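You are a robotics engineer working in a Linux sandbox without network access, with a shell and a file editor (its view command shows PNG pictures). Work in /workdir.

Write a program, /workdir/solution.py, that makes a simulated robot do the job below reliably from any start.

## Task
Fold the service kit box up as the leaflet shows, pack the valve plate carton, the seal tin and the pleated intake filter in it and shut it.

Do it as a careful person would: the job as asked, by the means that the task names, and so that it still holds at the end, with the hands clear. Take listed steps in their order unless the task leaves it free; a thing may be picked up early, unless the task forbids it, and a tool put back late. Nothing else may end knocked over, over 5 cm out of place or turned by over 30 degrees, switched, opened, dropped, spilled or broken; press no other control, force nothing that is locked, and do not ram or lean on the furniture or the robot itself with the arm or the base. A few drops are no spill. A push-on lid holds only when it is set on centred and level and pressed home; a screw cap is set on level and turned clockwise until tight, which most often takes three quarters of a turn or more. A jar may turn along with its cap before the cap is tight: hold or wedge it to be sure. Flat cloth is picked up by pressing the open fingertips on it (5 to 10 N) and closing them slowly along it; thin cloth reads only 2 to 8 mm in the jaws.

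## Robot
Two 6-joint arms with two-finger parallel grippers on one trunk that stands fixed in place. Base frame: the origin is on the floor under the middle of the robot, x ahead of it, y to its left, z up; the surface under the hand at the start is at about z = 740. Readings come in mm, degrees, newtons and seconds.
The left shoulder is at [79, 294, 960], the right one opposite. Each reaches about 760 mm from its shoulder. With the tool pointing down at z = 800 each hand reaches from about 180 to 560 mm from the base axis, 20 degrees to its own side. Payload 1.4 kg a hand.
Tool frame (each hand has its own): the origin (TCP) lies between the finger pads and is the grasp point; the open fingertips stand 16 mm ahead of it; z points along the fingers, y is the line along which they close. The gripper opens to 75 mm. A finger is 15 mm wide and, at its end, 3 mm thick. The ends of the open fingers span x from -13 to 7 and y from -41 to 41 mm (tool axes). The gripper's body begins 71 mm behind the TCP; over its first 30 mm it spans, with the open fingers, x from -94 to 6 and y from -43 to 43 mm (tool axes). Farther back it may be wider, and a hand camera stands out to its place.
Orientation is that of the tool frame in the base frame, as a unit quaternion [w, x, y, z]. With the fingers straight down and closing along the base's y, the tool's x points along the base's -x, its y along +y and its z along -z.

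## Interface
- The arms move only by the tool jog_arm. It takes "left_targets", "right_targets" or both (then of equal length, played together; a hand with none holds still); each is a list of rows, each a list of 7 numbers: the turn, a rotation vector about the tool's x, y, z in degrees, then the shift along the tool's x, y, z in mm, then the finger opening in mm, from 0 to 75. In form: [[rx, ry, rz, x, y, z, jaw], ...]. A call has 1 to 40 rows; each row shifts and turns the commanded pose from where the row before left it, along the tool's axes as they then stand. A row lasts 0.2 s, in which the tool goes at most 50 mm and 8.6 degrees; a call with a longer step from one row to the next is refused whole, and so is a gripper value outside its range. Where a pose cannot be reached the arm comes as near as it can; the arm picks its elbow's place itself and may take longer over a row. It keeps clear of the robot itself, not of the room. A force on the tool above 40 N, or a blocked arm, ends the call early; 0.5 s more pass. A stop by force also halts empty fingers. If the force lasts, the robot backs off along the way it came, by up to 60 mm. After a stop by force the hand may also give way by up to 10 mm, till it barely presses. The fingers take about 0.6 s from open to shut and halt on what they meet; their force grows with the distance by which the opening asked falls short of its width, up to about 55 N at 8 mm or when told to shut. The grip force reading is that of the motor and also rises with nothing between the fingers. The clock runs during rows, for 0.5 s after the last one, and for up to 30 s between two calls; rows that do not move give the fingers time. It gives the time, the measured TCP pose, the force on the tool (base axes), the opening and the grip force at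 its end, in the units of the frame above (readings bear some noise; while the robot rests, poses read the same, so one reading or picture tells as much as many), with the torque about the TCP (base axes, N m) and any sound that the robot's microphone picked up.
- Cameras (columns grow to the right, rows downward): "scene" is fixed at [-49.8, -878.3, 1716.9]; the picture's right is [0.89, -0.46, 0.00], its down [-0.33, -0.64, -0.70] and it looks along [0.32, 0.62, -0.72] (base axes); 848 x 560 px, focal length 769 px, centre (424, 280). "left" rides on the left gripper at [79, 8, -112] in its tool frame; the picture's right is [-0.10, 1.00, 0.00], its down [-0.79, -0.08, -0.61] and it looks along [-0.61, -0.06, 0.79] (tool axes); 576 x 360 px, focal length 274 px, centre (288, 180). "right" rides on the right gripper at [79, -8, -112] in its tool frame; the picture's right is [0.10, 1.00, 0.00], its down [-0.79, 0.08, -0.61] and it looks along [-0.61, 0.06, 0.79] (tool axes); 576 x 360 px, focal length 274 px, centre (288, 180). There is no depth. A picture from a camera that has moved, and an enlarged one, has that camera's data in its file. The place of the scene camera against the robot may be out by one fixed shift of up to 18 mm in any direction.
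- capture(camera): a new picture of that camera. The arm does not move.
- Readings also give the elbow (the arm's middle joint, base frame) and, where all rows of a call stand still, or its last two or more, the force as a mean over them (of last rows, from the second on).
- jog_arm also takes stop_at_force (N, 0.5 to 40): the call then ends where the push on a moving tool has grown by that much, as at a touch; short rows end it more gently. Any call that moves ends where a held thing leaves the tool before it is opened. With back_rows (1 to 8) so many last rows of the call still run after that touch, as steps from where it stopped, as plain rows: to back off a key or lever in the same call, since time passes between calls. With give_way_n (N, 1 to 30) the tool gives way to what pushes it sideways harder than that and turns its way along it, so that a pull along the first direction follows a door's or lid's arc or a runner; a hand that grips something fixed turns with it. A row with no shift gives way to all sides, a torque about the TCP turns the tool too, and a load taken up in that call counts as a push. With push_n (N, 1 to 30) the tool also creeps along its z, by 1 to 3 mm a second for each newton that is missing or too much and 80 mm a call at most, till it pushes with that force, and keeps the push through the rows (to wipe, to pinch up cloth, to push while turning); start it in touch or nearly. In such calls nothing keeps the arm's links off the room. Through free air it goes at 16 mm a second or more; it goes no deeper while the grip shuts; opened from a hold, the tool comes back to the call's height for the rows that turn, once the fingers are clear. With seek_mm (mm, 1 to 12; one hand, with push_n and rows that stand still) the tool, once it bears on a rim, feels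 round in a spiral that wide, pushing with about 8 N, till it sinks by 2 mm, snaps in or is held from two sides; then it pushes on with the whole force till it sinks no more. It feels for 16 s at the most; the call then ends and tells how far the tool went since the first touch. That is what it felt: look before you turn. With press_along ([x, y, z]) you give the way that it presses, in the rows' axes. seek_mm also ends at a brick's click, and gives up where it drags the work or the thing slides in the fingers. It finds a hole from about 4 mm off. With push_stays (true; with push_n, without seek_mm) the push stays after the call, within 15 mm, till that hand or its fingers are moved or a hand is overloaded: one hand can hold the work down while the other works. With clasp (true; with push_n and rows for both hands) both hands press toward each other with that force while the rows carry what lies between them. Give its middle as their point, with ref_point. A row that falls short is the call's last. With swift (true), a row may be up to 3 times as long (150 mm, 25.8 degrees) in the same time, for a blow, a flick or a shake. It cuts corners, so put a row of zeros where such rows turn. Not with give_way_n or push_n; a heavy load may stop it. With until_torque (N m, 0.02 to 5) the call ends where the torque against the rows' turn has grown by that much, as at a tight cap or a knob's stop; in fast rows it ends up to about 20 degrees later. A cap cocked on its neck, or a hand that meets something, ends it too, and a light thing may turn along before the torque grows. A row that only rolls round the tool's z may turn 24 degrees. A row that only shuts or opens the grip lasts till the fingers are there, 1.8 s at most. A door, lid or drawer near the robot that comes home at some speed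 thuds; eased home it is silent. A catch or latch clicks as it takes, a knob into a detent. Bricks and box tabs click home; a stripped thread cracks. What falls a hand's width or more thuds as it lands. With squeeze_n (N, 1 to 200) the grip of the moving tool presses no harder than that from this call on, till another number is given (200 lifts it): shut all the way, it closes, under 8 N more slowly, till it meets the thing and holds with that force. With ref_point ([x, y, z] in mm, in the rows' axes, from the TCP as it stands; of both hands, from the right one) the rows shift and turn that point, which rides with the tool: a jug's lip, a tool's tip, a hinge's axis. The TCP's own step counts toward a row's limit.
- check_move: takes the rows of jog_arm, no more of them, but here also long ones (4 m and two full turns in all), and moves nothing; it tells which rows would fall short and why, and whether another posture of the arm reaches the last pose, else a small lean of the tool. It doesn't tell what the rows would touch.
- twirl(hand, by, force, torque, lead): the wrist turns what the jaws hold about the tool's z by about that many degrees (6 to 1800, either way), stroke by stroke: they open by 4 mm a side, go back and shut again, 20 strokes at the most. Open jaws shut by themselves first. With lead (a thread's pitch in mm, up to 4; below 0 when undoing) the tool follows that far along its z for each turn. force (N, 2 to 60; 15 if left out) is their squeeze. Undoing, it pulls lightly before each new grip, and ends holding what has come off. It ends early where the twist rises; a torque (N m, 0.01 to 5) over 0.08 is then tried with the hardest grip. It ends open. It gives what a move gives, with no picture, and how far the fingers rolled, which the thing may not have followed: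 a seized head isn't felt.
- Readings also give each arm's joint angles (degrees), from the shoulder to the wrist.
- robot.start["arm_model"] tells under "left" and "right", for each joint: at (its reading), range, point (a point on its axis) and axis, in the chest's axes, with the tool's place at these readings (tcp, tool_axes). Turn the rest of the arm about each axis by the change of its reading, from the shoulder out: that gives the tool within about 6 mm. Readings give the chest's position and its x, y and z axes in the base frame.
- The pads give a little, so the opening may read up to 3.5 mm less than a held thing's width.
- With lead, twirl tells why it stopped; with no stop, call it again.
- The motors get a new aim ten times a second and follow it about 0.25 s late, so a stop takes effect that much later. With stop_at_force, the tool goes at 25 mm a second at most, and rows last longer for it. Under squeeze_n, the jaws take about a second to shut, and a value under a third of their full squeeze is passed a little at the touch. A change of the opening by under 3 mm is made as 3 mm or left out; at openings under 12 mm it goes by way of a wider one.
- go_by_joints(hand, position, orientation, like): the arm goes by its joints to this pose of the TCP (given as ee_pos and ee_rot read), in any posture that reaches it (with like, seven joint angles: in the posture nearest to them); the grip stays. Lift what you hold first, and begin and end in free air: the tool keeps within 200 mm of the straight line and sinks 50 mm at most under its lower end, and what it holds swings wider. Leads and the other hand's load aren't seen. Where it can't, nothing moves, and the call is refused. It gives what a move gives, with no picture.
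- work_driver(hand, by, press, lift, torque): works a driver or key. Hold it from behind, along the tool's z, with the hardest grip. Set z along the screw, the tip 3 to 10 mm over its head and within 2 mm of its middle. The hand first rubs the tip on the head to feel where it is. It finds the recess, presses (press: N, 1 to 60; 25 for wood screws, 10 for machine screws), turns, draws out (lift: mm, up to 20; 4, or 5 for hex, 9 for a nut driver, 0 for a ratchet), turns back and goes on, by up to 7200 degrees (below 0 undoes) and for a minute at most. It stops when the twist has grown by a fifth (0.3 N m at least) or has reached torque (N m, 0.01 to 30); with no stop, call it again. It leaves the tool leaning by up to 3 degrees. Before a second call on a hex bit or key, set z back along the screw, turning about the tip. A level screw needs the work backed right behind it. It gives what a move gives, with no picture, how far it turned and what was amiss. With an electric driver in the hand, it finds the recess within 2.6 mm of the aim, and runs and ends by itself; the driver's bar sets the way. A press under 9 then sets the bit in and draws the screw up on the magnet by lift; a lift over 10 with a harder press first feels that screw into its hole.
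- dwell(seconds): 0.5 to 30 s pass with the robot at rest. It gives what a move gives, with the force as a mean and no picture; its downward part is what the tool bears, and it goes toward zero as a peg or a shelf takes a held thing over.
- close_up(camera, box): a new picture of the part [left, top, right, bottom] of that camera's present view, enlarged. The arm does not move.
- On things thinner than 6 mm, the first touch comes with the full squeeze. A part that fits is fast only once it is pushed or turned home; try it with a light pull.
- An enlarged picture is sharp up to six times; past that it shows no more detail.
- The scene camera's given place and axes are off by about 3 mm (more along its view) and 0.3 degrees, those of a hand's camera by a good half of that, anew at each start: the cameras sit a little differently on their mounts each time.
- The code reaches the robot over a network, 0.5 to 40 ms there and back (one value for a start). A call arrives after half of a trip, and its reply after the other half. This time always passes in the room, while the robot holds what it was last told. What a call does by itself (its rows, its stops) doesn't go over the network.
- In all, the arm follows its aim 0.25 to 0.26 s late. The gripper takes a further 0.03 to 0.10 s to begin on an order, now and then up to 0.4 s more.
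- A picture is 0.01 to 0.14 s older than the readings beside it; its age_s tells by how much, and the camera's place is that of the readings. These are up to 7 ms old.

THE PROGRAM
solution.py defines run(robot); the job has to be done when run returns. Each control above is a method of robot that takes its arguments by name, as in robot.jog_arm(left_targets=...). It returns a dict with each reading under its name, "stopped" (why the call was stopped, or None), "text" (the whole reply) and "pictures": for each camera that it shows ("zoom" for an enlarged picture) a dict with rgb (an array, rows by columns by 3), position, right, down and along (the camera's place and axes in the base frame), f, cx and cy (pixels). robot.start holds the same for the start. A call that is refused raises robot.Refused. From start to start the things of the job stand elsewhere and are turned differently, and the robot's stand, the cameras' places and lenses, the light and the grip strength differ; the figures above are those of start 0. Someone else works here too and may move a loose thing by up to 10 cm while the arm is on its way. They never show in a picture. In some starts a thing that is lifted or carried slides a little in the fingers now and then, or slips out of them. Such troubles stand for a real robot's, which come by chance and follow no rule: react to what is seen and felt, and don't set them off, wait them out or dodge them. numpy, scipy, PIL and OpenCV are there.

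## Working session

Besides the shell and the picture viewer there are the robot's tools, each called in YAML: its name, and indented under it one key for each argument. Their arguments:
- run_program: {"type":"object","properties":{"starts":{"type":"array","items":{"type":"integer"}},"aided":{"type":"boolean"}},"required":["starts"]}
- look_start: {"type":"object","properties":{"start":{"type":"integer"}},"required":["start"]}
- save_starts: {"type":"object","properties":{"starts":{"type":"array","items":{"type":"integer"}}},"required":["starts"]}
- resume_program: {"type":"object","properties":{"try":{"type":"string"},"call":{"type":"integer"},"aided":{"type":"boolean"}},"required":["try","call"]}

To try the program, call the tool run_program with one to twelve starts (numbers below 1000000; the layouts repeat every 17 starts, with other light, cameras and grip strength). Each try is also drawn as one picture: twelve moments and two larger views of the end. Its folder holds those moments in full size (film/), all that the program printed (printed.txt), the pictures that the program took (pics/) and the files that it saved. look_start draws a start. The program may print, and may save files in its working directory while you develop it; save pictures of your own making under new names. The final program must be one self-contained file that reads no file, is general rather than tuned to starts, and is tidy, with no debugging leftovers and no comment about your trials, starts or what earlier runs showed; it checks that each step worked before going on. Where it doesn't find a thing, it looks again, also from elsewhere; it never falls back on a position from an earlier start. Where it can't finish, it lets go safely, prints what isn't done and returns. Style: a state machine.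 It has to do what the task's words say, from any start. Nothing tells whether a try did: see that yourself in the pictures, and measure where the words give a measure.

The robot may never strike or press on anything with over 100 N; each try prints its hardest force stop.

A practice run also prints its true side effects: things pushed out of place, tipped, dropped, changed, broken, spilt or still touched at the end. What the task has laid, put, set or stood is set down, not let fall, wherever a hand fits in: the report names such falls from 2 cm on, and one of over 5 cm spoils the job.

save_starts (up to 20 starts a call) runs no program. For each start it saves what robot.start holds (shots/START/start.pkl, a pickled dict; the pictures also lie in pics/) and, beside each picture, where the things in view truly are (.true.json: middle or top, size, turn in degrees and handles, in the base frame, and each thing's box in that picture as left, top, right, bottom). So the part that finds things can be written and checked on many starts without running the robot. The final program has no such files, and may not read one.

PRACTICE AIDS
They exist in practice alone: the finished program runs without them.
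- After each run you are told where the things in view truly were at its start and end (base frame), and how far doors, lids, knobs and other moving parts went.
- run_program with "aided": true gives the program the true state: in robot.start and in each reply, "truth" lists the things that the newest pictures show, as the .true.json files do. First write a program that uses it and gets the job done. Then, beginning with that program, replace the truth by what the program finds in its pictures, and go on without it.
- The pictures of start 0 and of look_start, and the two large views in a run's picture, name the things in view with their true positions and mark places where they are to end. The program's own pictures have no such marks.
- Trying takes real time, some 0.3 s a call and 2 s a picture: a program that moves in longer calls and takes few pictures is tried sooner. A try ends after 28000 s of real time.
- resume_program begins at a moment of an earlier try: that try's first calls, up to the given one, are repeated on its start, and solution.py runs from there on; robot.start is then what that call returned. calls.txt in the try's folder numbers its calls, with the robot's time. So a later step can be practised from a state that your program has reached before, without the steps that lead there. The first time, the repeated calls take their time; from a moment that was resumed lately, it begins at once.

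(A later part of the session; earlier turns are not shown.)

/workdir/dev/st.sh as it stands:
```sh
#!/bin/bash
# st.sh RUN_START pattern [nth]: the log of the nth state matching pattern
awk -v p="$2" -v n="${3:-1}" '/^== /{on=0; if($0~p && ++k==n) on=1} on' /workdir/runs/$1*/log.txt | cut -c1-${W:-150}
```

```bash
cd /workdir; sed -n 330,724p src/p5.py
```

```text
            self.stroke(name, hand, way, station.width, 3.5 + lean / 8, 70 if angle < 28 else stop)
            self.look(hand)

    def stroke(self, name, hand, way, width, low, stop):
        """Lead a panel along its arc with one pad, never far ahead of where the pad has got to."""
        arm, first = self.arms[hand], min(self.belief.angles[name], 80)
        low = max(low, width * (sin(first) - 0.3))
        top = low + width * (1 - sin(first)) - 1.5

        def arc(angle, gain=1.0, reached=180):
            facing = min(angle, reached + 8)
            wound = np.interp(angle, [first, first / 0.65 + 5], [0.1, 1])
            moment = gain * wound * np.interp(angle, [90, 140], [190, 125])
            across = moment / np.interp(angle, [70, 92], [width, top])
            inward = np.interp(facing, [20, 45, 65, 85, 110, 130], [5, 3.5, 2, 0, 0, 1.5])
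            inward *= 1 if first < 28 else wound
            push = turn([0, 0, facing])[:2, :2] @ [-inward, across]
            if angle < 90:
                return way(width * cos(angle), low + width * (sin(angle) - sin(first)), push)
            return way(top * cos(angle) + 1.5, top * sin(angle) + 1.5 + max(0, angle - 140) / 8, push)

        edge = width * cos(first)
        self.go(hand, way(edge + 12, 62), way(edge + 10, low + 20), rest=2)
        self.go(hand, way(edge + 8, low), speed=5, rest=2)
        self.rig.settle(hand)
        self.belief.doubt({name: (0, 120)})
        self.go(hand, way(edge, low), arc(first), speed=4)
        angles = np.arange(first, 182, 3)
        path, reached, gain = np.array([arc(angle).spot for angle in angles]), first, 1
        for _ in range(14):
            self.go(hand, *[arc(min(reached + ahead, stop + 10, 180), gain, reached)
                            for ahead in (10, 20)], speed=6)
            was, reached = reached, angles[np.linalg.norm(path - arm.spot, axis=1).argmin()]
            gain += 0.2 if reached < was + 8 else -0.3 if reached > was + 30 else -0.2 * (gain > 1.1)
            gain = np.clip(gain, 0.5, 1.8)
            if reached >= stop or reached > stop - 16 and gain > 1.3:
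                break
        rest = max(first, 0.65 * reached - 8 * (reached < 100))
        if 'side' in name and reached > 100:  # the longer a crease is held, the less it springs back
            self.go(hand, arc(136, 2), speed=6)
            self.rig.wait(12)
            rest = 81
        self.rig.wait(3 if reached > 100 else 1)
        self.belief.expect({name: rest}, 8)
        out = width * cos(rest) + 12
        self.go(hand, arm.way().raised(4), way(out, top + 3), way(out, 70), speed=15, rest=2)

    # ------------------------------------------------------------ moving the box

    @property
    def home(self):
        """The place where the hands best reach what is still to be folded."""
        far_side = self.belief.angles[signed('side', -self.near)]
        return np.array([366 if far_side < 45 else 386, -25 * self.near, 90 + 90 * self.near])

    def at_home(self, exactly):
        x, y, yaw = self.belief.place - self.home
        return abs(x) < (12 if exactly else 40) and abs(y) < (25 if exactly else 35) and abs(wrap(yaw)) < 8

    def wall_way(self, name, hand, z, jaw):
        return Station(self, hand, name, 35 * self.own_side(hand), 15).way(4, z, 5, 0, jaw)

    def easiest_drag(self, names):
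        def ease(name, hand):
            way = self.wall_way(name, hand, 27, 50)
            there = way.moved(on_table(*self.home) @ inverse(self.belief.box))
            return self.arms[hand].ease(way, way.raised(50), there) - 6 * self.failures[name, hand]

        return max(itertools.product(sorted(names), HANDS), key=lambda pair: ease(*pair))

    def drag(self, name, hand):
        """Take the box by a standing side and slide it home."""
        self.approach(hand, self.wall_way(name, hand, 75, 50))
        self.go(hand, self.wall_way(name, hand, 27, 50), rest=1)
        require(0.5 < self.rig.grip(hand, 0, 30) < 8, 'the fingers missed the side')
        self.belief.disturb(6, 3, self.home)
        self.go(hand, self.arms[hand].way().raised(4), self.wall_way(name, hand, 31, 0),
                self.wall_way(name, hand, 27, 0), speed=15, swing=4, rest=2)
        self.rig.grip(hand, 50)
        self.go(hand, self.wall_way(name, hand, 80, 50), rest=2)
        self.look(hand)

    # ------------------------------------------------------------ ears and front wall

    def turn_ear(self, end, sign):
        """Take a standing ear from above and turn it in about its crease."""
        name, side = signed(f'{end} ear', sign), signed('side', sign)
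        hand, hold, stop, toward = ((self.rear, Hold(24 * self.near, -30, 33), 155, 1) if end == 'back'
                                    else (self.front, Hold(0, 150, 15), 138, -1))
        near, now = sign == self.near, self.belief.angles[name]
        first = now  # the wrist may not reach round to the ear as it stands

        def way(angle, z=31, jaw=0, wall=88):
            spot = apply(panel_frames({side: wall, name: angle})[name],
                         [sign * (85 + min(z, 45)), toward * (104 if near else 112), CARD / 2])
            camera = toward * panel_frames({side: wall, name: max(angle, first)})[name][:2, 1]
            lean, camera = (-12 * camera, -camera) if near else ((0, 0), camera)
            return self.way([*spot[:2], z], lean, camera, jaw=jaw)

        while first < now + 40 and self.arms[hand].ease(way(now)) < 3:
            first += 5
        self.approach(hand, way(now, 65, 44, self.belief.angles[side]), hold)
        wall, now = min(88, self.belief.angles[side] + 4), self.belief.angles[name]
        self.go(hand, way(now, 31, 44, wall), speed=15, rest=1)
        self.go(hand, way((now + max(now, first)) / 2, 31, 25, wall + 2))
        self.belief.doubt({name: (0, 100)})
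        require(0.5 < self.rig.grip(hand, 0, 25) < 9, 'the fingers missed the ear')
        self.go(hand, *map(way, np.linspace(max(now, first), stop, 9)), swing=8, rest=2)
        self.rig.wait(4)
        require(self.arms[hand].gap > 0.5, 'the ear has slipped out')
        rest = 0.62 * (stop - 10)
        self.belief.expect({name: rest}, 2, sure=True)
        self.go(hand, *map(way, np.linspace(stop, rest + 3, 4)[1:]), *[way(rest + 3, 31, 30, wall)] * 3,
                way(rest + 3, 70, 30, wall), swing=8, speed=20, squeeze_n=200)

    def rock(self):
        """Tip the box up by a front ear, so that the table bends the front wall's crease."""
        hand, sign = self.front, self.near

        def way(seat, tip=0, z=34, jaw=0, push=0):
            """seat presses the side upright and the ear's foot on the bottom."""
            motion = (about([0, -71.6, 0], [tip, 0, 0]) @ about([sign * 86.5, 0, 1.5], [0, -sign * seat, 0])
                      @ about([sign * 88, -68, 0], [0, 0, -0.3 * sign * seat]))
            tool = self.way([sign * 47, -72, z], frame=self.belief.box @ motion).tool
            return Way(tool, push=(0, 0, -push), jaw=jaw)

        self.approach(hand, way(0, z=74, jaw=40))
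        self.go(hand, way(0, jaw=40), speed=15, rest=1)
        require(0.5 < self.rig.grip(hand, 0, 30) < 9, 'the fingers missed the ear')
        self.go(hand, way(14), way(14, push=8), swing=4, rest=1)
        self.belief.doubt({'front': (0, 45)})
        self.belief.disturb(4, 2)
        self.put_back = lambda: self.go(hand, way(14), speed=15, swing=4)
        for tip in (10, 20, 30, 38):
            self.go(hand, way(14, tip, push=8), speed=15, swing=3)
        self.rig.wait(3)
        self.belief.expect({'front': 16}, 6)
        self.go(hand, *[way(14, tip, push=8) for tip in (30, 23, 15, 8, 0)], way(14), way(4),
                speed=20, swing=5, rest=1)
        self.put_back = None
        self.rig.grip(hand, 40)
        self.go(hand, way(4, z=84, jaw=40), rest=2)
        self.look(hand)

    def curl(self):
        """With the front wall held flat, bend the crease at its top."""
        hand = self.front

        def way(y, z, push=(0, 0), lean=34):
            return self.way([-10 * self.near, y, z], (0, -lean), push=(0, *push), jaw=0)

        self.approach(hand, way(-202, 45))
        if self.belief.angles['front'] <= 10:
            return
        self.go(hand, way(-187, 10), way(-164, 10), speed=12, rest=2)
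        self.hold(self.rear, Hold(19 * self.near, -72 - 28 * cos(self.belief.angles['front']), 28), 16)
        self.belief.doubt({'front': (0, 30), 'top': (0, 80)})
        self.go(hand, way(-156, 14, (2, 1)), way(-146, 24, (4, 2)), way(-134, 33, (5, 1)), speed=5)
        for y, z in ((-122, 37), (-112, 35), (-106, 32)):
            self.rig.track(hand, way(y, z, lean=38), 9)
        self.rig.wait(3)
        self.belief.expect({'front': 12, 'top': 60, 'inner': 3}, 5)
        self.go(hand, way(-142, 34), way(-167, 25), speed=15)

    def hook(self):
        """Take the inner wall from above and bend it in; a pull keeps the softer crease from giving."""
        hand = self.front

        def way(angle, crease, along=12, jaw=0, pull=0):
            box, crease = self.belief.box, np.array([3 * self.near, *crease])
            tips = crease + along * np.array([0, -cos(angle), sin(angle)])
            tool = self.way(tips, (0, angle - 90)).tool @ about(TIP, [0, -26, 0])
            return Way(tool, apply(inverse(tool) @ box, crease), box[:3, :3] @ [0, -pull, -pull / 8], jaw)

        def resting(along, jaw):
            angle = self.belief.angles
            crease = apply(panel_frames(angle)['inner'], [0, -126.6, CARD / 2])[1:]
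            return way(angle['front'] + angle['top'] + angle['inner'], crease, along, jaw)

        self.approach(hand, resting(75, 44), Hold(0, 150, 15))
        if self.belief.angles['top'] <= 35:
            return
        self.go(hand, resting(12, 44), speed=15, rest=1)
        require(0.5 < self.rig.grip(hand, 0, 30) < 9, 'the fingers missed the inner wall')
        self.rig.grip(hand, 0)
        self.belief.doubt({'front': (0, 30), 'top': (30, 80), 'inner': (0, 60)})
        self.go(hand, way(88, (-120, 10), pull=8), swing=4)
        self.go(self.rear, self.arms[self.rear].way(self.belief.box[:3, :3] @ [0, 7, -23]))
        sweep = (100, 12), (110, 13), (118, 14.2), (125, 15.8), (131, 17.5), (137, 19)
        self.go(hand, *[way(angle, (-120, 10), pull=pull) for angle, pull in sweep], swing=2)
        self.rig.wait(2.5)
        self.belief.expect({'front': 8, 'top': 56, 'inner': 27}, 5)
        self.go(hand, way(110, (-121, 11), pull=8), resting(12, 0), swing=4, rest=1)
        self.rig.grip(hand, 44)
        self.go(hand, resting(75, 44), rest=2)

    def roll(self):
        """One fingertip raises the front wall, the other turns the inner wall down over the ears."""
        hand, arm = self.front, self.arms[self.front]

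        def lift(front, force=0):
            wall, normal = np.array([[-cos(front), sin(front)], [-sin(front), -cos(front)]])
            y, z = (-71.6, 1.5) + np.interp(front, [10, 40, 85], [45, 40, 34]) * wall + 4 * normal
            return self.way([8 * self.near, y, max(z, 4)], (0, -36 - front / 12),
                            push=(0, *(-force * normal)), jaw=75, finger=(0, -1))

        def way(tip, other, push=(0, 0)):
            run, rise = np.subtract(tip, other)
            return self.way([8 * self.near, *tip], (0, -slope(rise, run)), push=(0, *push),
                            jaw=math.hypot(run, rise), finger=(0, 1))

        def before(front, y, z=0):
            return lift(front).moved(translation(*self.belief.box[:3, :3] @ [0, -y, z]))

        self.approach(hand, before(10, 55, 66), Hold(25 * self.near, 14, 24))
        first = self.belief.angles['front']
        self.go(hand, before(first, 50, 18), before(first, 22), speed=15, rest=2)
        self.rig.settle(hand)
        self.belief.doubt({'front': (0, 90), 'top': (45, 75), 'inner': (20, 75)})
        self.go(hand, before(first, 6), lift(first + 5, 2), speed=5)
        self.go(hand, lift(first + 20, 4), speed=5)
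        for front in np.arange(first + 35, 78, 15):
            self.rig.track(hand, lift(front), 8)
        self.rig.track(hand, lift(83), 8)
        self.go(hand, lift(86, 7.5), speed=5, rest=1)
        self.go(hand, way((-39, 70), (-80, 34), (7.5, -1)), speed=5, squeeze_n=9)
        self.go(hand, way((-38, 56), (-79, 32), (4.5, -4)), speed=5)
        for push in range(6, 20, 3):
            self.go(hand, way((-38, 40), (-78, 29), (2, -push)), speed=5, rest=1)
            if arm.spot[2] < TABLE + 42:
                break
        self.go(hand, way((-44, 27), (-77, 24), (0, -8)), speed=5)
        self.go(hand, self.astride(-61, 20, 29, 8), self.astride(-61, 7, 28, 9), speed=4, rest=1)
        _, y, z = apply(inverse(self.belief.box), arm.spot)
        require(y > -72 and z < 24, 'the inner wall does not go down')
        self.pinch()

    def astride(self, y, z, jaw, push=0):
        return self.way([8 * self.near, y, z], (0, -3), push=(0, 0, -push), jaw=jaw)

    def pinch(self):
        """Squeeze the double wall shut. Then stroke it down, and squeeze till the tabs find their slots."""
        hand = self.front
        self.go(hand, self.astride(-63, 9, 27))
        self.rig.grip(hand, 0, 30)
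        self.rig.grip(hand, 0)
        self.go(hand, self.astride(-69, 8, 0), rest=2)
        if self.arms[hand].gap <= 5:  # a single wall has been pinched, and so straightened
            self.belief.expect({'front': 35, 'top': 18, 'inner': 20}, 8, sure=True)
        require(5 < self.arms[hand].gap < 12, 'the double wall does not shut')
        for _ in range(3):
            self.rig.grip(hand, 18)
            if self.seated:
                break
            self.go(hand, self.astride(-68, 16, 18))
            self.rig.grip(hand, 0, 12)
            self.go(hand, self.astride(-69, 8, 0, 20), speed=3, rest=1)
            self.rig.grip(hand, 0, 30)
            self.go(hand, self.astride(-69, 6, 0, 24), rest=3)
            self.go(hand, self.astride(-69, 8, 0))
        self.rig.grip(hand, 36)
        self.go(hand, self.astride(-69, 90, 36))
        self.expect_locked()

    def expect_locked(self):
        walls = 'front', 'top', 'inner', 'side+', 'side-', 'front ear+', 'front ear-'
        self.belief.expect(dict.fromkeys(walls, 90), 2, sure=True)

    def seat(self):
        """Press on the double wall till its tabs click home; if they do not, pinch it again."""
        hand = self.front

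        def way(z, push=0):
            return self.way([0, -65.5, z], camera=(0, -1), push=(0, 0, -push), jaw=0)

        self.approach(hand, way(80))
        self.go(hand, way(60), rest=2)
        self.rig.settle(hand)
        self.go(hand, way(52), way(52, 10), way(52, 22), speed=5, rest=3)
        self.go(hand, way(52), way(85))
        if not self.seated:
            self.hover(hand, self.astride(-63, 75, 40))
            self.go(hand, self.astride(-63, 9, 40), speed=12, rest=1)
            self.pinch()

    # ------------------------------------------------------------ back wall and lid

    def tip(self):
        """Tip the box over backward by its double wall, so that the table bends the back wall up."""
        hand = self.rear

        def way(angle, load=1.0):
            box, down = self.belief.box, load * np.interp(angle, [0, 50], [4, 9])
            tool = self.way([0, -68, 25], frame=box @ about([0, 71.6, 1.5], [-angle, 0, 0])).tool
            return Way(tool, apply(inverse(tool) @ box, [0, 71.6 + 200 / down, 0]),
                       box[:3, :3] @ [0, 0.3 * down, -down])

        self.approach(hand, self.way([0, -68, 75], jaw=50))
        self.go(hand, self.way([0, -68, 25], jaw=50), speed=15, rest=1)
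        require(6 < self.rig.grip(hand, 0, 30) < 13, 'the fingers missed the double wall')
        self.rig.grip(hand, 0)
        self.belief.doubt({'back': (0, 50)})
        self.belief.disturb(4, 2)
        self.put_back = lambda: self.go(hand, self.way([0, -68, 25]), speed=15, swing=4)
        for angle in (10, 25, 40, 55, 72):
            self.go(hand, way(angle), speed=15, swing=5)
        self.rig.wait(4)
        self.belief.expect({'back': 28, 'lid': 1}, 4)
        self.go(hand, *[way(angle, 0.4) for angle in (58, 43, 29, 14, 0)], speed=18, rest=1)
        self.go(hand, self.way([0, -68, 25]))
        self.put_back = None
        self.rig.grip(hand, 50)
        self.go(hand, self.way([0, -68, 90], jaw=50), rest=2)
        self.look(hand)

    def behind(self, y, z, lean, push):
        """The open rear hand, its lower fingertip behind the back wall and its upper over the lid."""
        return self.way([0, y, z], (0, lean), push=(0, *push), jaw=58, finger=(0, 1))

    def shut(self):
        self.raise_back()
        self.tuck()
        self.park(self.rear)
        self.rig.wait(3)
        self.belief.expect({'back': 88, 'lid': 91, 'flap': 88, 'wing+': 92, 'wing-': 92}, 3)
        self.belief.disturb(8, 2)
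        self.go(self.front, self.upright(300, 130 * self.near, 200), rest=2)
        self.look(self.front)

    def raise_back(self):
        """One hand pins the double wall; the other raises the back wall and leans the lid in."""
        def pin(y, z, push=(0, 0)):
            return self.way([0, y, z], (0, -42), push=(0, *push), jaw=0)

        self.approach(self.front, pin(-87, 85))
        self.go(self.front, pin(-66, 66), speed=20, rest=2)
        self.rig.settle(self.front)
        self.go(self.front, pin(-66, 53), pin(-66, 53, (0, -6)), speed=4, rest=1)
        self.go(self.front, pin(-66, 53, (3, -18)))
        require(self.arms[self.front].spot[2] > TABLE + 45, 'the finger slid off the double wall')
        self.hover(self.rear, self.behind(290, 110, 56, (0, 0)))
        self.go(self.rear, self.behind(290, 20, 56, (0, 0)), speed=30, rest=1)
        self.belief.doubt({'back': (20, 92), 'lid': (0, 96)})
        path = (233, 20, 0), (193, 57, -1), (148, 46, -1), (108, 40, -3), (70, 38, -6)
        self.go(self.rear, *[self.behind(y, z, 56, (push, -1)) for y, z, push in path], speed=10)
        self.go(self.rear, self.behind(70, 37, 50, (-6, -3)), self.behind(71, 37, 46, (-3, -4)),
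                speed=10, swing=3)
        self.go(self.front, pin(-66, 53), pin(-86, 68), pin(-126, 103), speed=15)

    def tuck(self):
        """One finger leads the lid down while the other turns the flap in behind the double wall."""
        front, rear = self.front, self.rear

        def way(y, z, lean, push=(0, 0)):
            return self.way([8 * self.near, y, z], (0, -lean), push=(0, *push), jaw=45, finger=(0, -1))

        def back(lean, push):
            return self.behind(71, 37, lean, (-push, -4))

        def below(height):
            return self.arms[front].spot[2] < TABLE + height

        flap = panel_frames({'back': 90, 'lid': 63, 'flap': self.belief.angles['flap']})['flap']
        y, z = apply(flap, [0, 280, 0])[1:] + [-8, 1]
        lean = math.degrees(math.asin(np.clip((65.5 - 0.51 * y - z) / 45, -0.5, 0.7)))
        self.go(front, way(-150, 165, 20), way(y, 165, lean), way(y, 135, lean))
        self.go(front, way(y, z, lean), speed=12, rest=2)
        self.rig.settle(front)
        self.belief.doubt({'flap': (10, 100)})
        self.rig.move({front: [way(y + 8, z - 1, lean, (1, 0)), way(-60, z - 4, 14, (2.5, 0)),
                               way(-53, 91, 15, (3.3, 0))],
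                       rear: [back(46, 3), back(46, 5)]}, speed=5, rest=1)
        self.rig.track(front, way(-53, 91, 15), 4.5, tries=2, tolerance=3)
        push = self.arms[front].push @ self.belief.box[:3, 1]
        self.rig.move({front: [way(-54, 73, 14, (push, -1)), way(-55, 60, 10, (push, -2))],
                       rear: [back(42, 5), back(37, 5)]}, speed=6, rest=1)
        if not below(68):  # the flap stands on the double wall: push it in by its edge
            self.go(front, way(-68, 72, 14), way(-71, 59, 33), speed=6, rest=1)
            self.go(front, way(-58, 58, 30, (5, -1)), way(-55, 59, 12, (4, -2)), speed=4, rest=1)
        if below(70):
            self.rig.move({front: [way(-65, 61, 10, (1, -2)), way(-79, 62, 10, (0, -2))],
                           rear: [back(37, 3), back(37, 2)]}, speed=5)
            self.go(front, way(-77, 57, 3, (0, -4)), way(-75, 51, 1, (0, -8)), speed=5, rest=2)
        if tucked := below(66):
            self.go(rear, self.behind(71, 37, 37, (0, 0)), self.behind(131, 67, 37, (0, 0)))
            self.go(front, way(-75, 51, 1), way(-90, 140, 1))
        else:
            self.go(front, way(-70, 90, 15), way(-150, 165, 20), speed=12)
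            self.go(rear, self.behind(71, 37, 46, (0, 0)), self.behind(200, 60, 56, (0, 0)), speed=12)
        self.belief.expect({'back': 75, 'lid': 65}, 10)
        require(tucked, 'the flap has caught on the double wall')


def run(robot):
    Job(robot).run()
```

```bash
cd /workdir; cat src/p4.py; cat dev/tail.py; cat build.py
```

```text
# ---------------------------------------------------------------- basic moves at the bench

# Where shut fingers hold the card down. The hand leans to its own side and tilts toward the robot,
# and its camera rolls from the robot's side toward its own.
Hold = collections.namedtuple('Hold', 'x y lean tilt roll', defaults=(0, 0))


class Bench:
    """What is known of the things on the table, and the basic moves among them."""

    # where a hand surveys from: x, y to its own side, lean, how far it looks to its own side
    OUTLOOKS = [(255, 230, 4, 0), (360, 230, 12, 0), (300, 160, 6, 50), (330, 330, 14, 0),
                (400, 410, 12, 50), (400, 410, 12, -70)]
    GRID = np.dstack([*np.meshgrid(np.arange(150, 700, 10), np.arange(-700, 701, 10)),
                      np.full((141, 55), TABLE)])

    def __init__(self, robot):
        self.rig = Rig(robot)
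        self.arms = self.rig.arms
        self.belief = Belief(self.arms)
        self.items, self.packed, self.surveyed = {}, {}, False  # packed ones in the box's frame
        self.put_back = None  # sets down what a hand has lifted
        self.bare = np.zeros(self.GRID.shape[:2], bool)  # where the mat has been seen
        self.doing = dict.fromkeys(HANDS)  # 'parked', or how that hand holds the card down
        self.near = 1  # the sign of the box's x that faces the robot
        self.front, self.rear = HANDS  # the hands on the side of the front wall and of the lid

    def own_side(self, hand):
        return 1 if hand == self.rear else -1

    def way(self, spot, lean=(0, 0), camera=None, push=(0, 0, 0), jaw=None, finger=None, gap=None,
            frame=None):
        """A way point in the box's frame, or in another.

        The hand's top leans toward +x and +y by lean, and its camera stands toward camera, else
        toward the robot. At spot is the fingertip on the side of finger, else the middle of both.
        """
        frame = self.belief.box if frame is None else frame
        z = -unit([*np.tan(np.radians(lean)), 1])
        y = unit(np.cross(z, [*((self.near, 0) if camera is None else camera), 0]))
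        axes, point = np.column_stack([np.cross(y, z), y, z]), TIP
        if finger is not None:
            point = TIP + [0, np.sign(y[:2] @ finger) * (jaw if gap is None else gap) / 2, 0]
        return Way(frame @ pose(axes, spot - axes @ point), point, frame[:3, :3] @ push, jaw)

    def upright(self, x, y, z, lean=0, yaw=0):
        return self.way([x, y, z], (-lean, 0), (-cos(yaw), -sin(yaw)), jaw=75, frame=on_table(0, 0, 0))

    def go(self, hand, *ways, **options):
        self.doing[hand] = None
        self.rig.move({hand: ways}, **options)

    def card_points(self):
        frames = panel_frames(self.belief.angles)
        return np.vstack([apply(self.belief.box @ frames[name], EDGES[name][0]) for name in PANELS])

    def cleared(self, arm, joints, card, jaw=None):
        """The way point at these joints, raised clear of the box, the items and the stand."""
        tool = arm.tool(joints)
        tips = apply(tool, [TIP + [0, 37, 0], TIP - [0, 37, 0]])
        away = np.linalg.norm(card[:, :2] - tips.mean(0)[:2], axis=1)
        height = max(TABLE + np.interp(tool[0, 3], [260, 300], [75, 45]),
                     (card[:, 2] + 22 - np.maximum(away - 80, 0)).max()) + 28 * bool(self.put_back)
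        outward, _, upward = np.maximum([190, 0, height] - tips.min(0), 0)
        return arm.nearest(Way(translation(outward, 0, upward) @ tool, jaw=jaw), joints)

    def fly(self, hand, way, rest=2, speed=40):
        """Up, across by the joints and down to a way point."""
        arm, card = self.arms[hand], self.card_points()
        first, last = arm.wanted, arm.reach(way.tool)
        between = np.linspace(first, last, 2 + int(abs(last - first).max() / 9))[1:]
        path = [self.cleared(arm, joints, card, way.jaw) for joints in between]
        unload = [arm.way()] if arm.push.any() else []
        self.go(hand, *unload, self.cleared(arm, first, card), *path, way, speed=speed, swing=8.4,
                rest=rest)
        self.rig.anchor(hand)

    def park(self, hand):
        if self.doing[hand] != 'parked':
            self.fly(hand, self.upright(290, 380 if hand == 'left' else -380, 170), rest=0)
            self.doing[hand] = 'parked'

    def look(self, hand):
        """Bring the belief up to date; if the box is not recognised, look from higher up."""
        if not self.belief.update(self.rig.picture(hand)):
            arm, way = self.arms[hand], self.arms[hand].way()
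            self.go(hand, arm.nearest(way.raised(90), arm.wanted), rest=2)
            require(self.belief.update(self.rig.picture(hand)), 'the box is not to be seen')
            self.go(hand, way, rest=2)

    def hover(self, hand, way):
        """Fly to a way point by the box and look, till the hand is there by what it sees."""
        for _ in range(3):
            box = self.belief.box
            self.fly(hand, way)
            self.look(hand)
            way = way.moved(self.belief.box @ inverse(box))
            require(norm((self.belief.box - box)[:3, 3]) < 35, 'the box has moved')
            if norm(way.spot - self.arms[hand].spot) < 12:
                return
        raise Trouble(f'the {hand} hand does not get to the box')

    def holding_way(self, hand, hold, z, force=0):
        side = self.own_side(hand)
        lean = np.array([self.near * hold.tilt, side * hold.lean])
        return self.way([hold.x, hold.y, z], lean, (self.near * cos(hold.roll), side * sin(hold.roll)),
                        -force * np.r_[lean / 140, 1], 0)

    def hold(self, hand, hold, force=20):
        """Hold the card down with shut fingers."""
        if self.doing[hand] != hold:
            self.hover(hand, self.holding_way(hand, hold, 75))
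            self.go(hand, self.holding_way(hand, hold, 24), speed=20, rest=2)
            self.rig.settle(hand)
            self.go(hand, *[self.holding_way(hand, hold, 3, f) for f in (0, 6)], speed=4, rest=1)
            self.go(hand, self.holding_way(hand, hold, 3, force))
            self.doing[hand] = hold

    def approach(self, hand, way, hold=None):
        """Bring a hand to a way point, with the other holding the card down, or else parked."""
        other = opposite(hand)
        if hold is None or self.doing[other] != hold:
            self.park(other)
            if hold:
                self.fly(hand, way, rest=0)
                self.hold(other, hold)
        self.hover(hand, way)

    def survey(self):
        """Look over the table with both hands till the box and all loose items are found."""
        first = not self.belief.found
        pictures = [Picture(hand, self.rig.robot.start['pictures'][hand]) for hand in HANDS * first]
        for hand in HANDS * (not first):
            self.park(hand)
        self.items, seen, looked = {}, set(), []
        for i, (x, y, lean, yaw) in enumerate(self.OUTLOOKS):
            self.doing = dict.fromkeys(HANDS)
            with contextlib.suppress(Trouble):
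                self.rig.move({'left': [self.upright(x, y, 250, lean, yaw)],
                               'right': [self.upright(x, -y, 250, lean, -yaw)]}, 45, 8, rest=2)
            pictures += [self.rig.picture(hand) for hand in HANDS]
            if i == 0:
                continue
            for arm in self.arms.values() if first and i == 1 else ():
                arm.lens = true_mount(arm.mount, [p for p in pictures if p.hand == arm.hand])
            seen |= {picture.hand for picture in pictures if self.belief.update(picture, not first)}
            looked, pictures = looked + pictures, []
            if len(seen) == 2 and self.find_items(looked):
                break
        require(len(seen) == 2, 'the box is not to be seen')
        if not self.surveyed and cos(self.belief.place[2]) > 0:
            self.near, self.front, self.rear = -1, 'right', 'left'
        self.surveyed = True
        if len(self.items) + len(self.packed) < len(ITEMS):
            self.approach(self.rear, self.way([20 * self.near, 20, 150], jaw=75))
            looked.append(self.rig.picture(self.rear))
            self.belief.update(looked[-1])
            self.find_items(looked)

    def in_box(self, place):
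        x, y, _ = apply(inverse(self.belief.box), [*place[:2], TABLE])
        return abs(x) < 85 and abs(y) < 70

    def on_lid(self, place):
        """Whether a place is on the lid or back wall; such places are given as if those lay flat."""
        x, y, _ = apply(inverse(self.belief.box), [*place[:2], TABLE])
        return abs(x) < 85 and 70 <= y < 252

    @property
    def lid_motion(self):
        box = self.belief.box
        return box @ panel_frames(self.belief.angles)['back'] @ translation(0, 0, CARD) @ inverse(box)

    def sightings(self, picture, name):
        camera, picture.camera = picture.camera, inverse(self.lid_motion) @ picture.camera
        raised = [seen for seen in picture.sightings(name) if self.on_lid(seen[0])]
        picture.camera = camera
        taken = [apply(self.belief.box, spot)[:2] for spot in self.packed.values()]
        return raised or [(place, size) for place, size in picture.sightings(name) if not self.on_lid(place)
                          and all(norm(place[:2] - spot) > 40 for spot in taken)]

    def find_items(self, pictures):
        """Note where the mat is bare and where the loose items lie. Returns whether all were seen."""
        sightings = {name: [] for name in ITEMS if name not in self.packed}
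        for picture in pictures:
            picture.camera = self.belief.camera(picture, self.belief.state)
            self.bare |= picture.from_above(picture.mat, self.GRID) > 0.5
            for name, seen in sightings.items():
                seen += self.sightings(picture, name)
        self.items = {name: max(seen, key=lambda sighting: sighting[1])[0]
                      for name, seen in sightings.items() if seen}
        return len(self.items) == len(sightings)


class Station:
    """Way points across the crease of a side, a wing or the flap: r outward from it, z upward."""

    def __init__(self, bench, hand, name, along, lean=0):
        _, point, axis, outline = PANELS[name]
        self.bench, self.out = bench, np.array([-axis[1], axis[0]])
        self.origin = point * abs(self.out) + along * np.abs(axis)
        self.width = ((outline - self.origin) @ self.out).max()
        self.camera = np.array([bench.near, 0] if name == 'flap' else [0, bench.own_side(hand)])
        self.lean = lean * self.camera

    def way(self, r, z, tilt, finger, jaw, push=(0, 0), gap=None):
        """The hand's top tilts outward; finger is 1 for the outer tip, -1 the inner, 0 between."""
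        return self.bench.way([*(self.origin + r * self.out), z], self.lean + tilt * self.out,
                              self.camera, [*(push[0] * self.out), push[1]], jaw, finger * self.out, gap)
# ---- development tail: logs to files, snapshots, resume
import sys, pickle, glob, traceback, time
RESUME=None; STOP=None; HOOK=None; EXTRA=None
TRUE={'front':'front wall','top':'wall top','inner':'inner wall','back':'back wall','lid':'lid','flap':'lid flap','side+':'right side','side-':'left side','front ear+':'right front ear','front ear-':'left front ear','back ear+':'right back ear','back ear-':'left back ear','wing+':'right lid wing','wing-':'left lid wing'}
LONG={'carton':'valve plate carton','tin':'seal tin','filter':'pleated intake filter'}
class Dev:
    n=0; truth={}; shown={}; job=None; log=None; snaps={}; looks={}; clock=0; states=0; troubles=[]; moves=[]
def out(*a): print(*a,file=Dev.log,flush=True)
def I(v): return ','.join(f'{x:.0f}' for x in v).replace('-0,','0,')
def brief(n): return n.replace('front ear','fe').replace('back ear','be')
def tang(): return {k:Dev.truth[n]['now'] for k,n in TRUE.items() if n in Dev.truth}
def changes():
    o=''; now={k:np.array([v]) for k,v in tang().items()}
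    for k,n in {'box':'service kit box',**LONG}.items():
        t=Dev.truth.get(n)
        if t: now[k]=np.array([*t['centre'],t['yaw']%360 if k=='box' else t['tilt']])
        if abs(v-Dev.shown.get(k,0)).max()>(2.5 if len(v)>1 else 1.9): Dev.shown[k]=v; o+=f' {brief(k)}={I(v)}'
    return o
class Proxy:
    def __init__(s,robot): s.r=robot; s.start=robot.start; s.Refused=robot.Refused; s.take(robot.start)
    def take(s,r):
        for t in r.get('truth',[]): Dev.truth[t['name'].replace('service kit box ','')]=t
        Dev.clock=r.get('clock',Dev.clock)
    def __getattr__(s,name):
        def f(**k):
            r=getattr(s.r,name)(**k); Dev.n+=1; s.take(r)
            odd=[l for l in r['text'].split('\n') if l and name in('jog_arm','dwell','go_by_joints') and not re.match(r'(left|right)(_| joints allow)|chest|clock|stops so',l)]
            if odd: out('  TEXT',Dev.n,*[re.sub(r'approached as far as the arm can|; the commanded pose is now the measured one|\(the readings.*?\)','',l) for l in odd])
            return r
        return f
def caller():
    f=sys._getframe(2); names=[]
    while f:
        if f.f_code.co_name in vars(Job) or f.f_code.co_name in('hold','park','survey'): names.append(f'{f.f_code.co_name}:{f.f_lineno}')
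        f=f.f_back
    return names[0] if names else '?'
def logged(name):
    real=getattr(Rig,name)
    def f(s,first,*a,**k):
        try: return real(s,first,*a,**k)
        finally:
            B=Dev.job.belief.box; o=f' {Dev.n} {caller()}'+('' if name=='move' else ' '+name)
            for h in (first if name=='move' else [first] if name!='wait' else []):
                arm=s.arms[h]; p=apply(arm.tool(arm.joints),arm.point); o+=f' {h[0]}[{I(apply(inverse(B),p))}] e[{I((p-arm.way().spot)@B[:3,:3])}]'+(f' f[{I(arm.push@B[:3,:3])}]'+(f'F{arm.force:.0f}' if norm(arm.push)>9 else '') if arm.push.any() else '')+f' g{arm.gap:.0f}'
                if not arm.push.any() and abs(arm.sent-arm.joints).max()>4: o+=f' lag[{I(arm.sent-arm.joints)}]'
            out(o+' |'+changes())
            if HOOK: HOOK(Dev.job,o)
    setattr(Rig,name,f)
for _n in('move','grip','wait'): logged(_n)
def _update(s,picture,wide=False,real=Belief.update):
    arm=s.arms[picture.hand]; doubted=[n for d in s.doubts.values() for n in d]; t0=time.time()
    Dev.looks[Dev.n,picture.hand]=copy.deepcopy(dict(belief={k:v for k,v in vars(s).items() if k!='arms'},arm={k:v for k,v in vars(arm).items() if k!='chain'},true=tang()))
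    ok=real(s,picture,wide); r,w=picture.agreement(*s.view(picture,s.state)); t=Dev.truth.get('service kit box'); T=tang()
    o=f"  look {Dev.n} {picture.hand[0]} {'' if ok else 'FAILED '}{r.sum()}/{w.sum()}"+(f" box{I(np.r_[s.place[:2]-t['centre'][:2],wrap(s.place[2]-t['yaw'])])}" if t else f' at {I(s.place)}')
    o+=''.join(f' {brief(n)}={v:.0f}'+(f'({T[n]:.0f})' if n in T else '') for n,v in s.angles.items() if n in doubted or abs(v-T.get(n,v))>6)
    out(o+(f' {time.time()-t0:.0f}s' if time.time()-t0>2 else '')); return ok
Belief.update=_update
def zoom(job,p,half=100):
    c=Dev.scene; d=apply(job.belief.box,p)-c['position']; z=d@c['along']; u=np.array([c['cx']+c['f']*(d@c['right'])/z,c['cy']+c['f']*(d@c['down'])/z]); k=min(half*c['f']/norm(d),270)
    x=np.clip(u[0],k*1.5,848-k*1.5); y=np.clip(u[1],k,560-k); job.rig.call('close_up',camera='scene',box=[int(b) for b in (x-k*1.5,y-k,x+k*1.5,y+k)])
def snapshot(job):
    Dev.snaps[Dev.n]=pickle.dumps(dict(job={k:({h:tuple(d) if isinstance(d,tuple) else d for h,d in v.items()} if k=='doing' else v) for k,v in vars(job).items() if k not in('rig','arms','belief','put_back')},belief={k:v for k,v in vars(job.belief).items() if k!='arms'},
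        arms={h:{k:v for k,v in vars(a).items() if k!='chain'} for h,a in job.arms.items()},chains={h:vars(a.chain) for h,a in job.arms.items()},scene=Dev.scene,clicks=job.rig.clicks))
def _next(s,real=Job.next_state):
    with contextlib.suppress(Exception): snapshot(s)
    state=real(s); name=state and ' '.join(map(str,[state[0].__name__,*state[1:]])); Dev.states+=1
    out(f'== {Dev.n} t={Dev.clock:.0f} {name}'+(f' items {[(k,I(v)) for k,v in s.items.items()]}' if state and state[0].__name__ in('move_aside','pack') else ''))
    if STOP and state and STOP(s,name): return None
    return state
Job.next_state=_next
def _recover(s,real=Job.recover):
    out('TROUBLE',Dev.n,sys.exc_info()[1]); Dev.troubles.append(1); real(s)
Job.recover=_recover
def run(robot):
    Dev.log=open('log.txt','w'); robot=Proxy(robot)
    if RESUME:
        best=None
        for f in sorted(f for r in RESUME.split(',') for f in glob.glob(f'/workdir/runs/{r}*/snaps.pkl')):
            S=pickle.load(open(f,'rb'))
            for k,v in S.items():
                A=pickle.loads(v)['arms']; e=sum(norm(A[h]['reading'][:3,3]-robot.start[h+'_ee_pos']) for h in HANDS)
                if not best or e<best[0]-1e-6: best=e,f,S,k
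        snaps=best[2]; Dev.n=best[3]; d=pickle.loads(snaps[Dev.n]); Dev.scene=d['scene']; out('RESUME',best[1],Dev.n,round(best[0],2))
        job=Job.__new__(Job); job.rig=Rig.__new__(Rig); job.rig.robot=robot; job.arms=job.rig.arms={}; job.put_back=None; job.failures=collections.Counter(); d['job']['packed']=d['job']['packed'] or {}; job.rig.clicks=d.get('clicks',0); d['job'].pop('seated',0)
        for h in HANDS:
            a=job.arms[h]=Arm.__new__(Arm); a.lost=False; a.force=0; vars(a).update(d['arms'][h]); a.chain=Chain.__new__(Chain); vars(a.chain).update(d['chains'][h])
        job.belief=Belief(job.arms); vars(job.belief).update(d['belief']); vars(job).update(d['job']); Dev.snaps={k:v for k,v in snaps.items() if k<=Dev.n}
    else:
        job=Job(robot); Dev.scene={k:v for k,v in robot.start['pictures']['scene'].items() if k!='rgb'}
    Dev.job=job
    if hasattr(type(robot.r),'bind'): robot.r.bind(job)
    try:
        if EXTRA: EXTRA(job)
        else: job.run()
    except Exception: traceback.print_exc(file=sys.stdout); traceback.print_exc(file=Dev.log)
    try: snapshot(job); pickle.dump(Dev.snaps,open('snaps.pkl','wb')); pickle.dump(Dev.looks,open('looks.pkl','wb'))
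    except Exception as e: print('dev:',e)
    out('END',Dev.n,Dev.clock,{brief(k):round(v) for k,v in tang().items()}); print('end: calls',Dev.n,'clock',Dev.clock,'states',Dev.states)
#!/usr/bin/env python3
"""build.py [dev [RUN CALL]] [extra.py] -> solution.py"""
import sys
a=sys.argv[1:]; s=''.join(open(f'/workdir/src/p{i}.py').read() for i in range(1,6))
if a and a[0]=='dev':
    s+='\n\n'+open('/workdir/dev/tail.py').read()
    for x in a[1:]:
        s+=open(x).read() if x.endswith('.py') else x+'\n'
open('/workdir/solution.py','w').write(s); print(len(s.split('\n')),'lines')
```

```bash
cd /workdir; W=190 dev/st.sh 112_start127 shut | head -30; echo; W=190 dev/st.sh 113_start127 shut | head -40; for s in 120 121 122 124 125 126 128 129; do echo $s; W=190 dev/st.sh 112_start$s shut | grep -E "raise_back" | tail -3; done
```

```text
== 542 t=914 shut
 543 raise_back:1845 l[0,-87,85] e[0,0,0] g0 |
  look 544 l 116/1 box-10,2,1 top=90(82) inner=90(97)
 545 raise_back:1846 l[1,-65,66] e[1,1,0] g0 |
 547 raise_back:1848 l[-1,-68,52] e[-1,-2,-1] f[0,0,-6] g0 |
 548 raise_back:1849 l[1,-67,49] e[1,-1,-4] f[0,3,-18]F19 g0 |
 549 raise_back:1851 r[0,289,111] e[0,-1,1] g58 |
  look 550 r 196/0 box-10,2,1 inner=90(97)
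 551 raise_back:1852 r[0,290,21] e[0,0,1] g58 |
 552 raise_back:1855 r[2,69,38] e[2,-1,-0] f[0,-6,-1] g58 | back=90 lid=44
 553 raise_back:1856 r[2,70,32] e[2,-1,-5] f[0,-3,-4] g58 | lid=62
 554 raise_back:1858 l[-1,-127,102] e[-1,-1,-1] g0 |
 555 tuck:1873 l[10,-81,135] e[2,0,0] g45 |
 556 tuck:1874 l[7,-79,104] e[-1,2,2] g45 |
 559 tuck:1877 l[7,-57,93] e[-1,-4,1] f[0,3,0] g45 r[2,70,31] e[2,-1,-6] f[0,-5,-4] g58 | lid=65 flap=81
 560 tuck:1880 l[7,-55,91] e[-1,-2,0] f[0,4,-1] g45 | flap=85
 561 tuck:1880 l[7,-55,91] e[-1,-2,0] f[0,4,-1] g45 |
 562 tuck:1882 l[7,-55,71] e[-1,0,11] f[0,4,-2] g45 r[2,72,32] e[2,1,-5] f[0,-5,-4] g58 | back=86 lid=77 flap=91
 563 tuck:1892 l[8,-151,164] e[0,-1,-1] g45 | inner=96 box=412,-17,741,178 carton=377,-23,752,0 tin=448,-47,753,0 filter=448,13,754,0
 564 tuck:1893 r[-2,200,59] e[-2,0,-1] g58 | back=50 lid=43 flap=51
TROUBLE 564 the flap has caught on the double wall
 565 withdraw:1288 l[9,-151,165] e[1,-1,-0] g65 |
 566 park:1058 l[131,-397,172] e[2,2,2] g75 |
 567 withdraw:1288 r[-1,199,60] e[-1,-1,0] g75 |
 568 park:1058 r[97,360,174] e[-3,-1,4] g75 |
 569 survey:1117 l[157,-247,252] e[-1,0,2] g75 r[139,212,249] e[-1,0,-1] g75 |
 572 survey:1117 l[51,-249,249] e[-2,2,-1] g75 r[36,207,247] e[0,-1,-3] g75 |
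  look 574 l 273/4 box-8,3,0 top=90(84) back=49(50) lid=44(43) flap=51(51)
  look 574 r 258/0 box-8,3,1 top=90(84)
  look 574 l 166/1 box-7,4,1 top=90(84)

== 542 t=914 shut
 543 raise_back:1851 l[0,-87,85] e[0,0,0] g0 | front=89 top=82 inner=97 back=28 flap=50 side+=89 side-=89 fe+=90 fe-=90 be+=89 be-=89 box=414,-25,741,177 carton=379,-30,752,0 tin=449,-55,753
  look 544 l 133/1 box-10,2,1 top=90(82) inner=90(97)
 545 raise_back:1852 l[1,-65,67] e[1,1,1] g0 |
 549 raise_back:1854 l[-2,-68,52] e[-2,-2,-1] f[0,0,-6] g0 |
 550 raise_back:1855 l[-1,-66,49] e[-1,0,-4] f[0,3,-18]F19 g0 |
 551 raise_back:1857 r[-1,289,109] e[-1,-1,-1] g58 | wing+=101 wing-=96
  look 552 r 227/2 box-11,2,1
 553 raise_back:1858 r[0,291,21] e[0,1,1] g58 |
 554 raise_back:1861 r[1,69,39] e[1,-1,1] f[0,-6,-1] g58 | back=90 lid=43
 555 raise_back:1862 r[1,70,33] e[1,-1,-4] f[0,-3,-4] g58 | lid=60
 556 raise_back:1864 l[-1,-125,100] e[-1,1,-2] g0 | top=84
 557 tuck:1882 l[10,-80,138] e[2,1,3] g45 |
 558 tuck:1883 l[7,-79,104] e[-1,2,2] g45 |
 562 tuck:1886 l[6,-57,94] e[-2,-4,3] f[0,3,0] g45 r[1,70,33] e[1,-1,-4] f[0,-5,-4] g58 | lid=63 flap=84
 563 tuck:1889 l[7,-55,92] e[-1,-2,1] f[0,4,-1] g45 | flap=90
 564 tuck:1889 l[7,-53,91] e[-1,0,0] f[0,4,-2] g45 | flap=93
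 565 tuck:1891 l[7,-56,65] e[-1,-1,5] f[0,4,-2] g45 r[1,72,31] e[1,1,-6] f[0,-5,-4] g58 | back=86 lid=80
 566 tuck:1897 l[5,-66,61] e[-3,13,-1] f[0,0,-2] g45 r[1,72,30] e[1,1,-7] f[0,-2,-4] g58 | lid=83
 567 tuck:1899 l[7,-70,51] e[-1,5,0] f[0,0,-8] g44 | inner=95 lid=91 flap=88
 568 tuck:1901 r[-5,131,65] e[-5,0,-2] g58 |
 569 tuck:1902 l[5,-88,138] e[-3,2,-2] g45 |
 570 park:1058 r[98,361,170] e[-2,0,0] g75 |
 571 shut:1840 wait |
 572 shut:1843 l[109,-150,203] e[0,0,3] g75 |
  look 573 l 262/1 box-9,5,1 back=87(87) lid=91(92) flap=88(88) wing+=92(100)
120
 547 raise_back:1855 r[1,68,43] e[1,-2,5] f[0,-6,-1] g58 | back=90 lid=39
 548 raise_back:1856 r[1,69,41] e[1,-2,4] f[0,-3,-4] g58 | lid=52
 549 raise_back:1858 l[-1,-127,101] e[-1,-1,-2] g0 | inner=96
121
 558 raise_back:1855 r[1,70,43] e[1,0,5] f[0,-6,-1] g58 | top=86 back=91 lid=39
 559 raise_back:1856 r[0,70,40] e[0,-1,3] f[0,-3,-4] g58 | lid=52 be-=92
 560 raise_back:1858 l[-3,-126,102] e[-3,0,-1] g0 |
122
 526 raise_back:1855 r[-1,68,40] e[-1,-2,2] f[0,-6,-1] g58 | top=83 inner=96 back=90 lid=42
 527 raise_back:1856 r[-1,69,36] e[-1,-2,-1] f[0,-3,-4] g58 | lid=57
 528 raise_back:1858 l[-2,-128,102] e[-2,-2,-1] g0 |
124
 539 raise_back:1855 r[-1,69,42] e[-1,-1,4] f[0,-6,-1] g58 | back=90 lid=42
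 540 raise_back:1856 r[0,70,39] e[0,-1,2] f[0,-3,-4] g59 | lid=55
 541 raise_back:1858 l[-2,-126,101] e[-2,0,-2] g0 |
125
 522 raise_back:1855 r[0,69,42] e[0,-1,4] f[0,-6,-1] g58 | back=91 lid=39
 523 raise_back:1856 r[0,71,37] e[0,0,0] f[0,-3,-4] g58 | lid=54 be-=91
 524 raise_back:1858 l[-3,-127,104] e[-3,-1,1] g0 |
126
 595 raise_back:1855 r[1,68,39] e[1,-2,1] f[0,-6,-1] g58 | back=90 lid=43 tin=426,-56,756,2
 596 raise_back:1856 r[1,69,32] e[1,-2,-5] f[0,-3,-4] g58 | lid=61 tin=426,-56,753,0
 597 raise_back:1858 l[-1,-126,101] e[-1,0,-2] g0 |
128
 534 raise_back:1855 r[1,70,42] e[1,0,4] f[0,-6,-1] g58 | back=91 lid=39
 535 raise_back:1856 r[1,70,40] e[1,-1,3] f[0,-3,-4] g58 | lid=51 be+=92 be-=92
 536 raise_back:1858 l[-2,-125,102] e[-2,1,-1] g0 |
129
 527 raise_back:1855 r[2,69,43] e[2,-1,5] f[0,-6,-1] g58 | top=83 back=90 lid=38
 528 raise_back:1856 r[2,70,42] e[2,-1,5] f[0,-3,-4] g58 | lid=50
 529 raise_back:1858 l[-4,-126,103] e[-4,0,-0] g0 |
```

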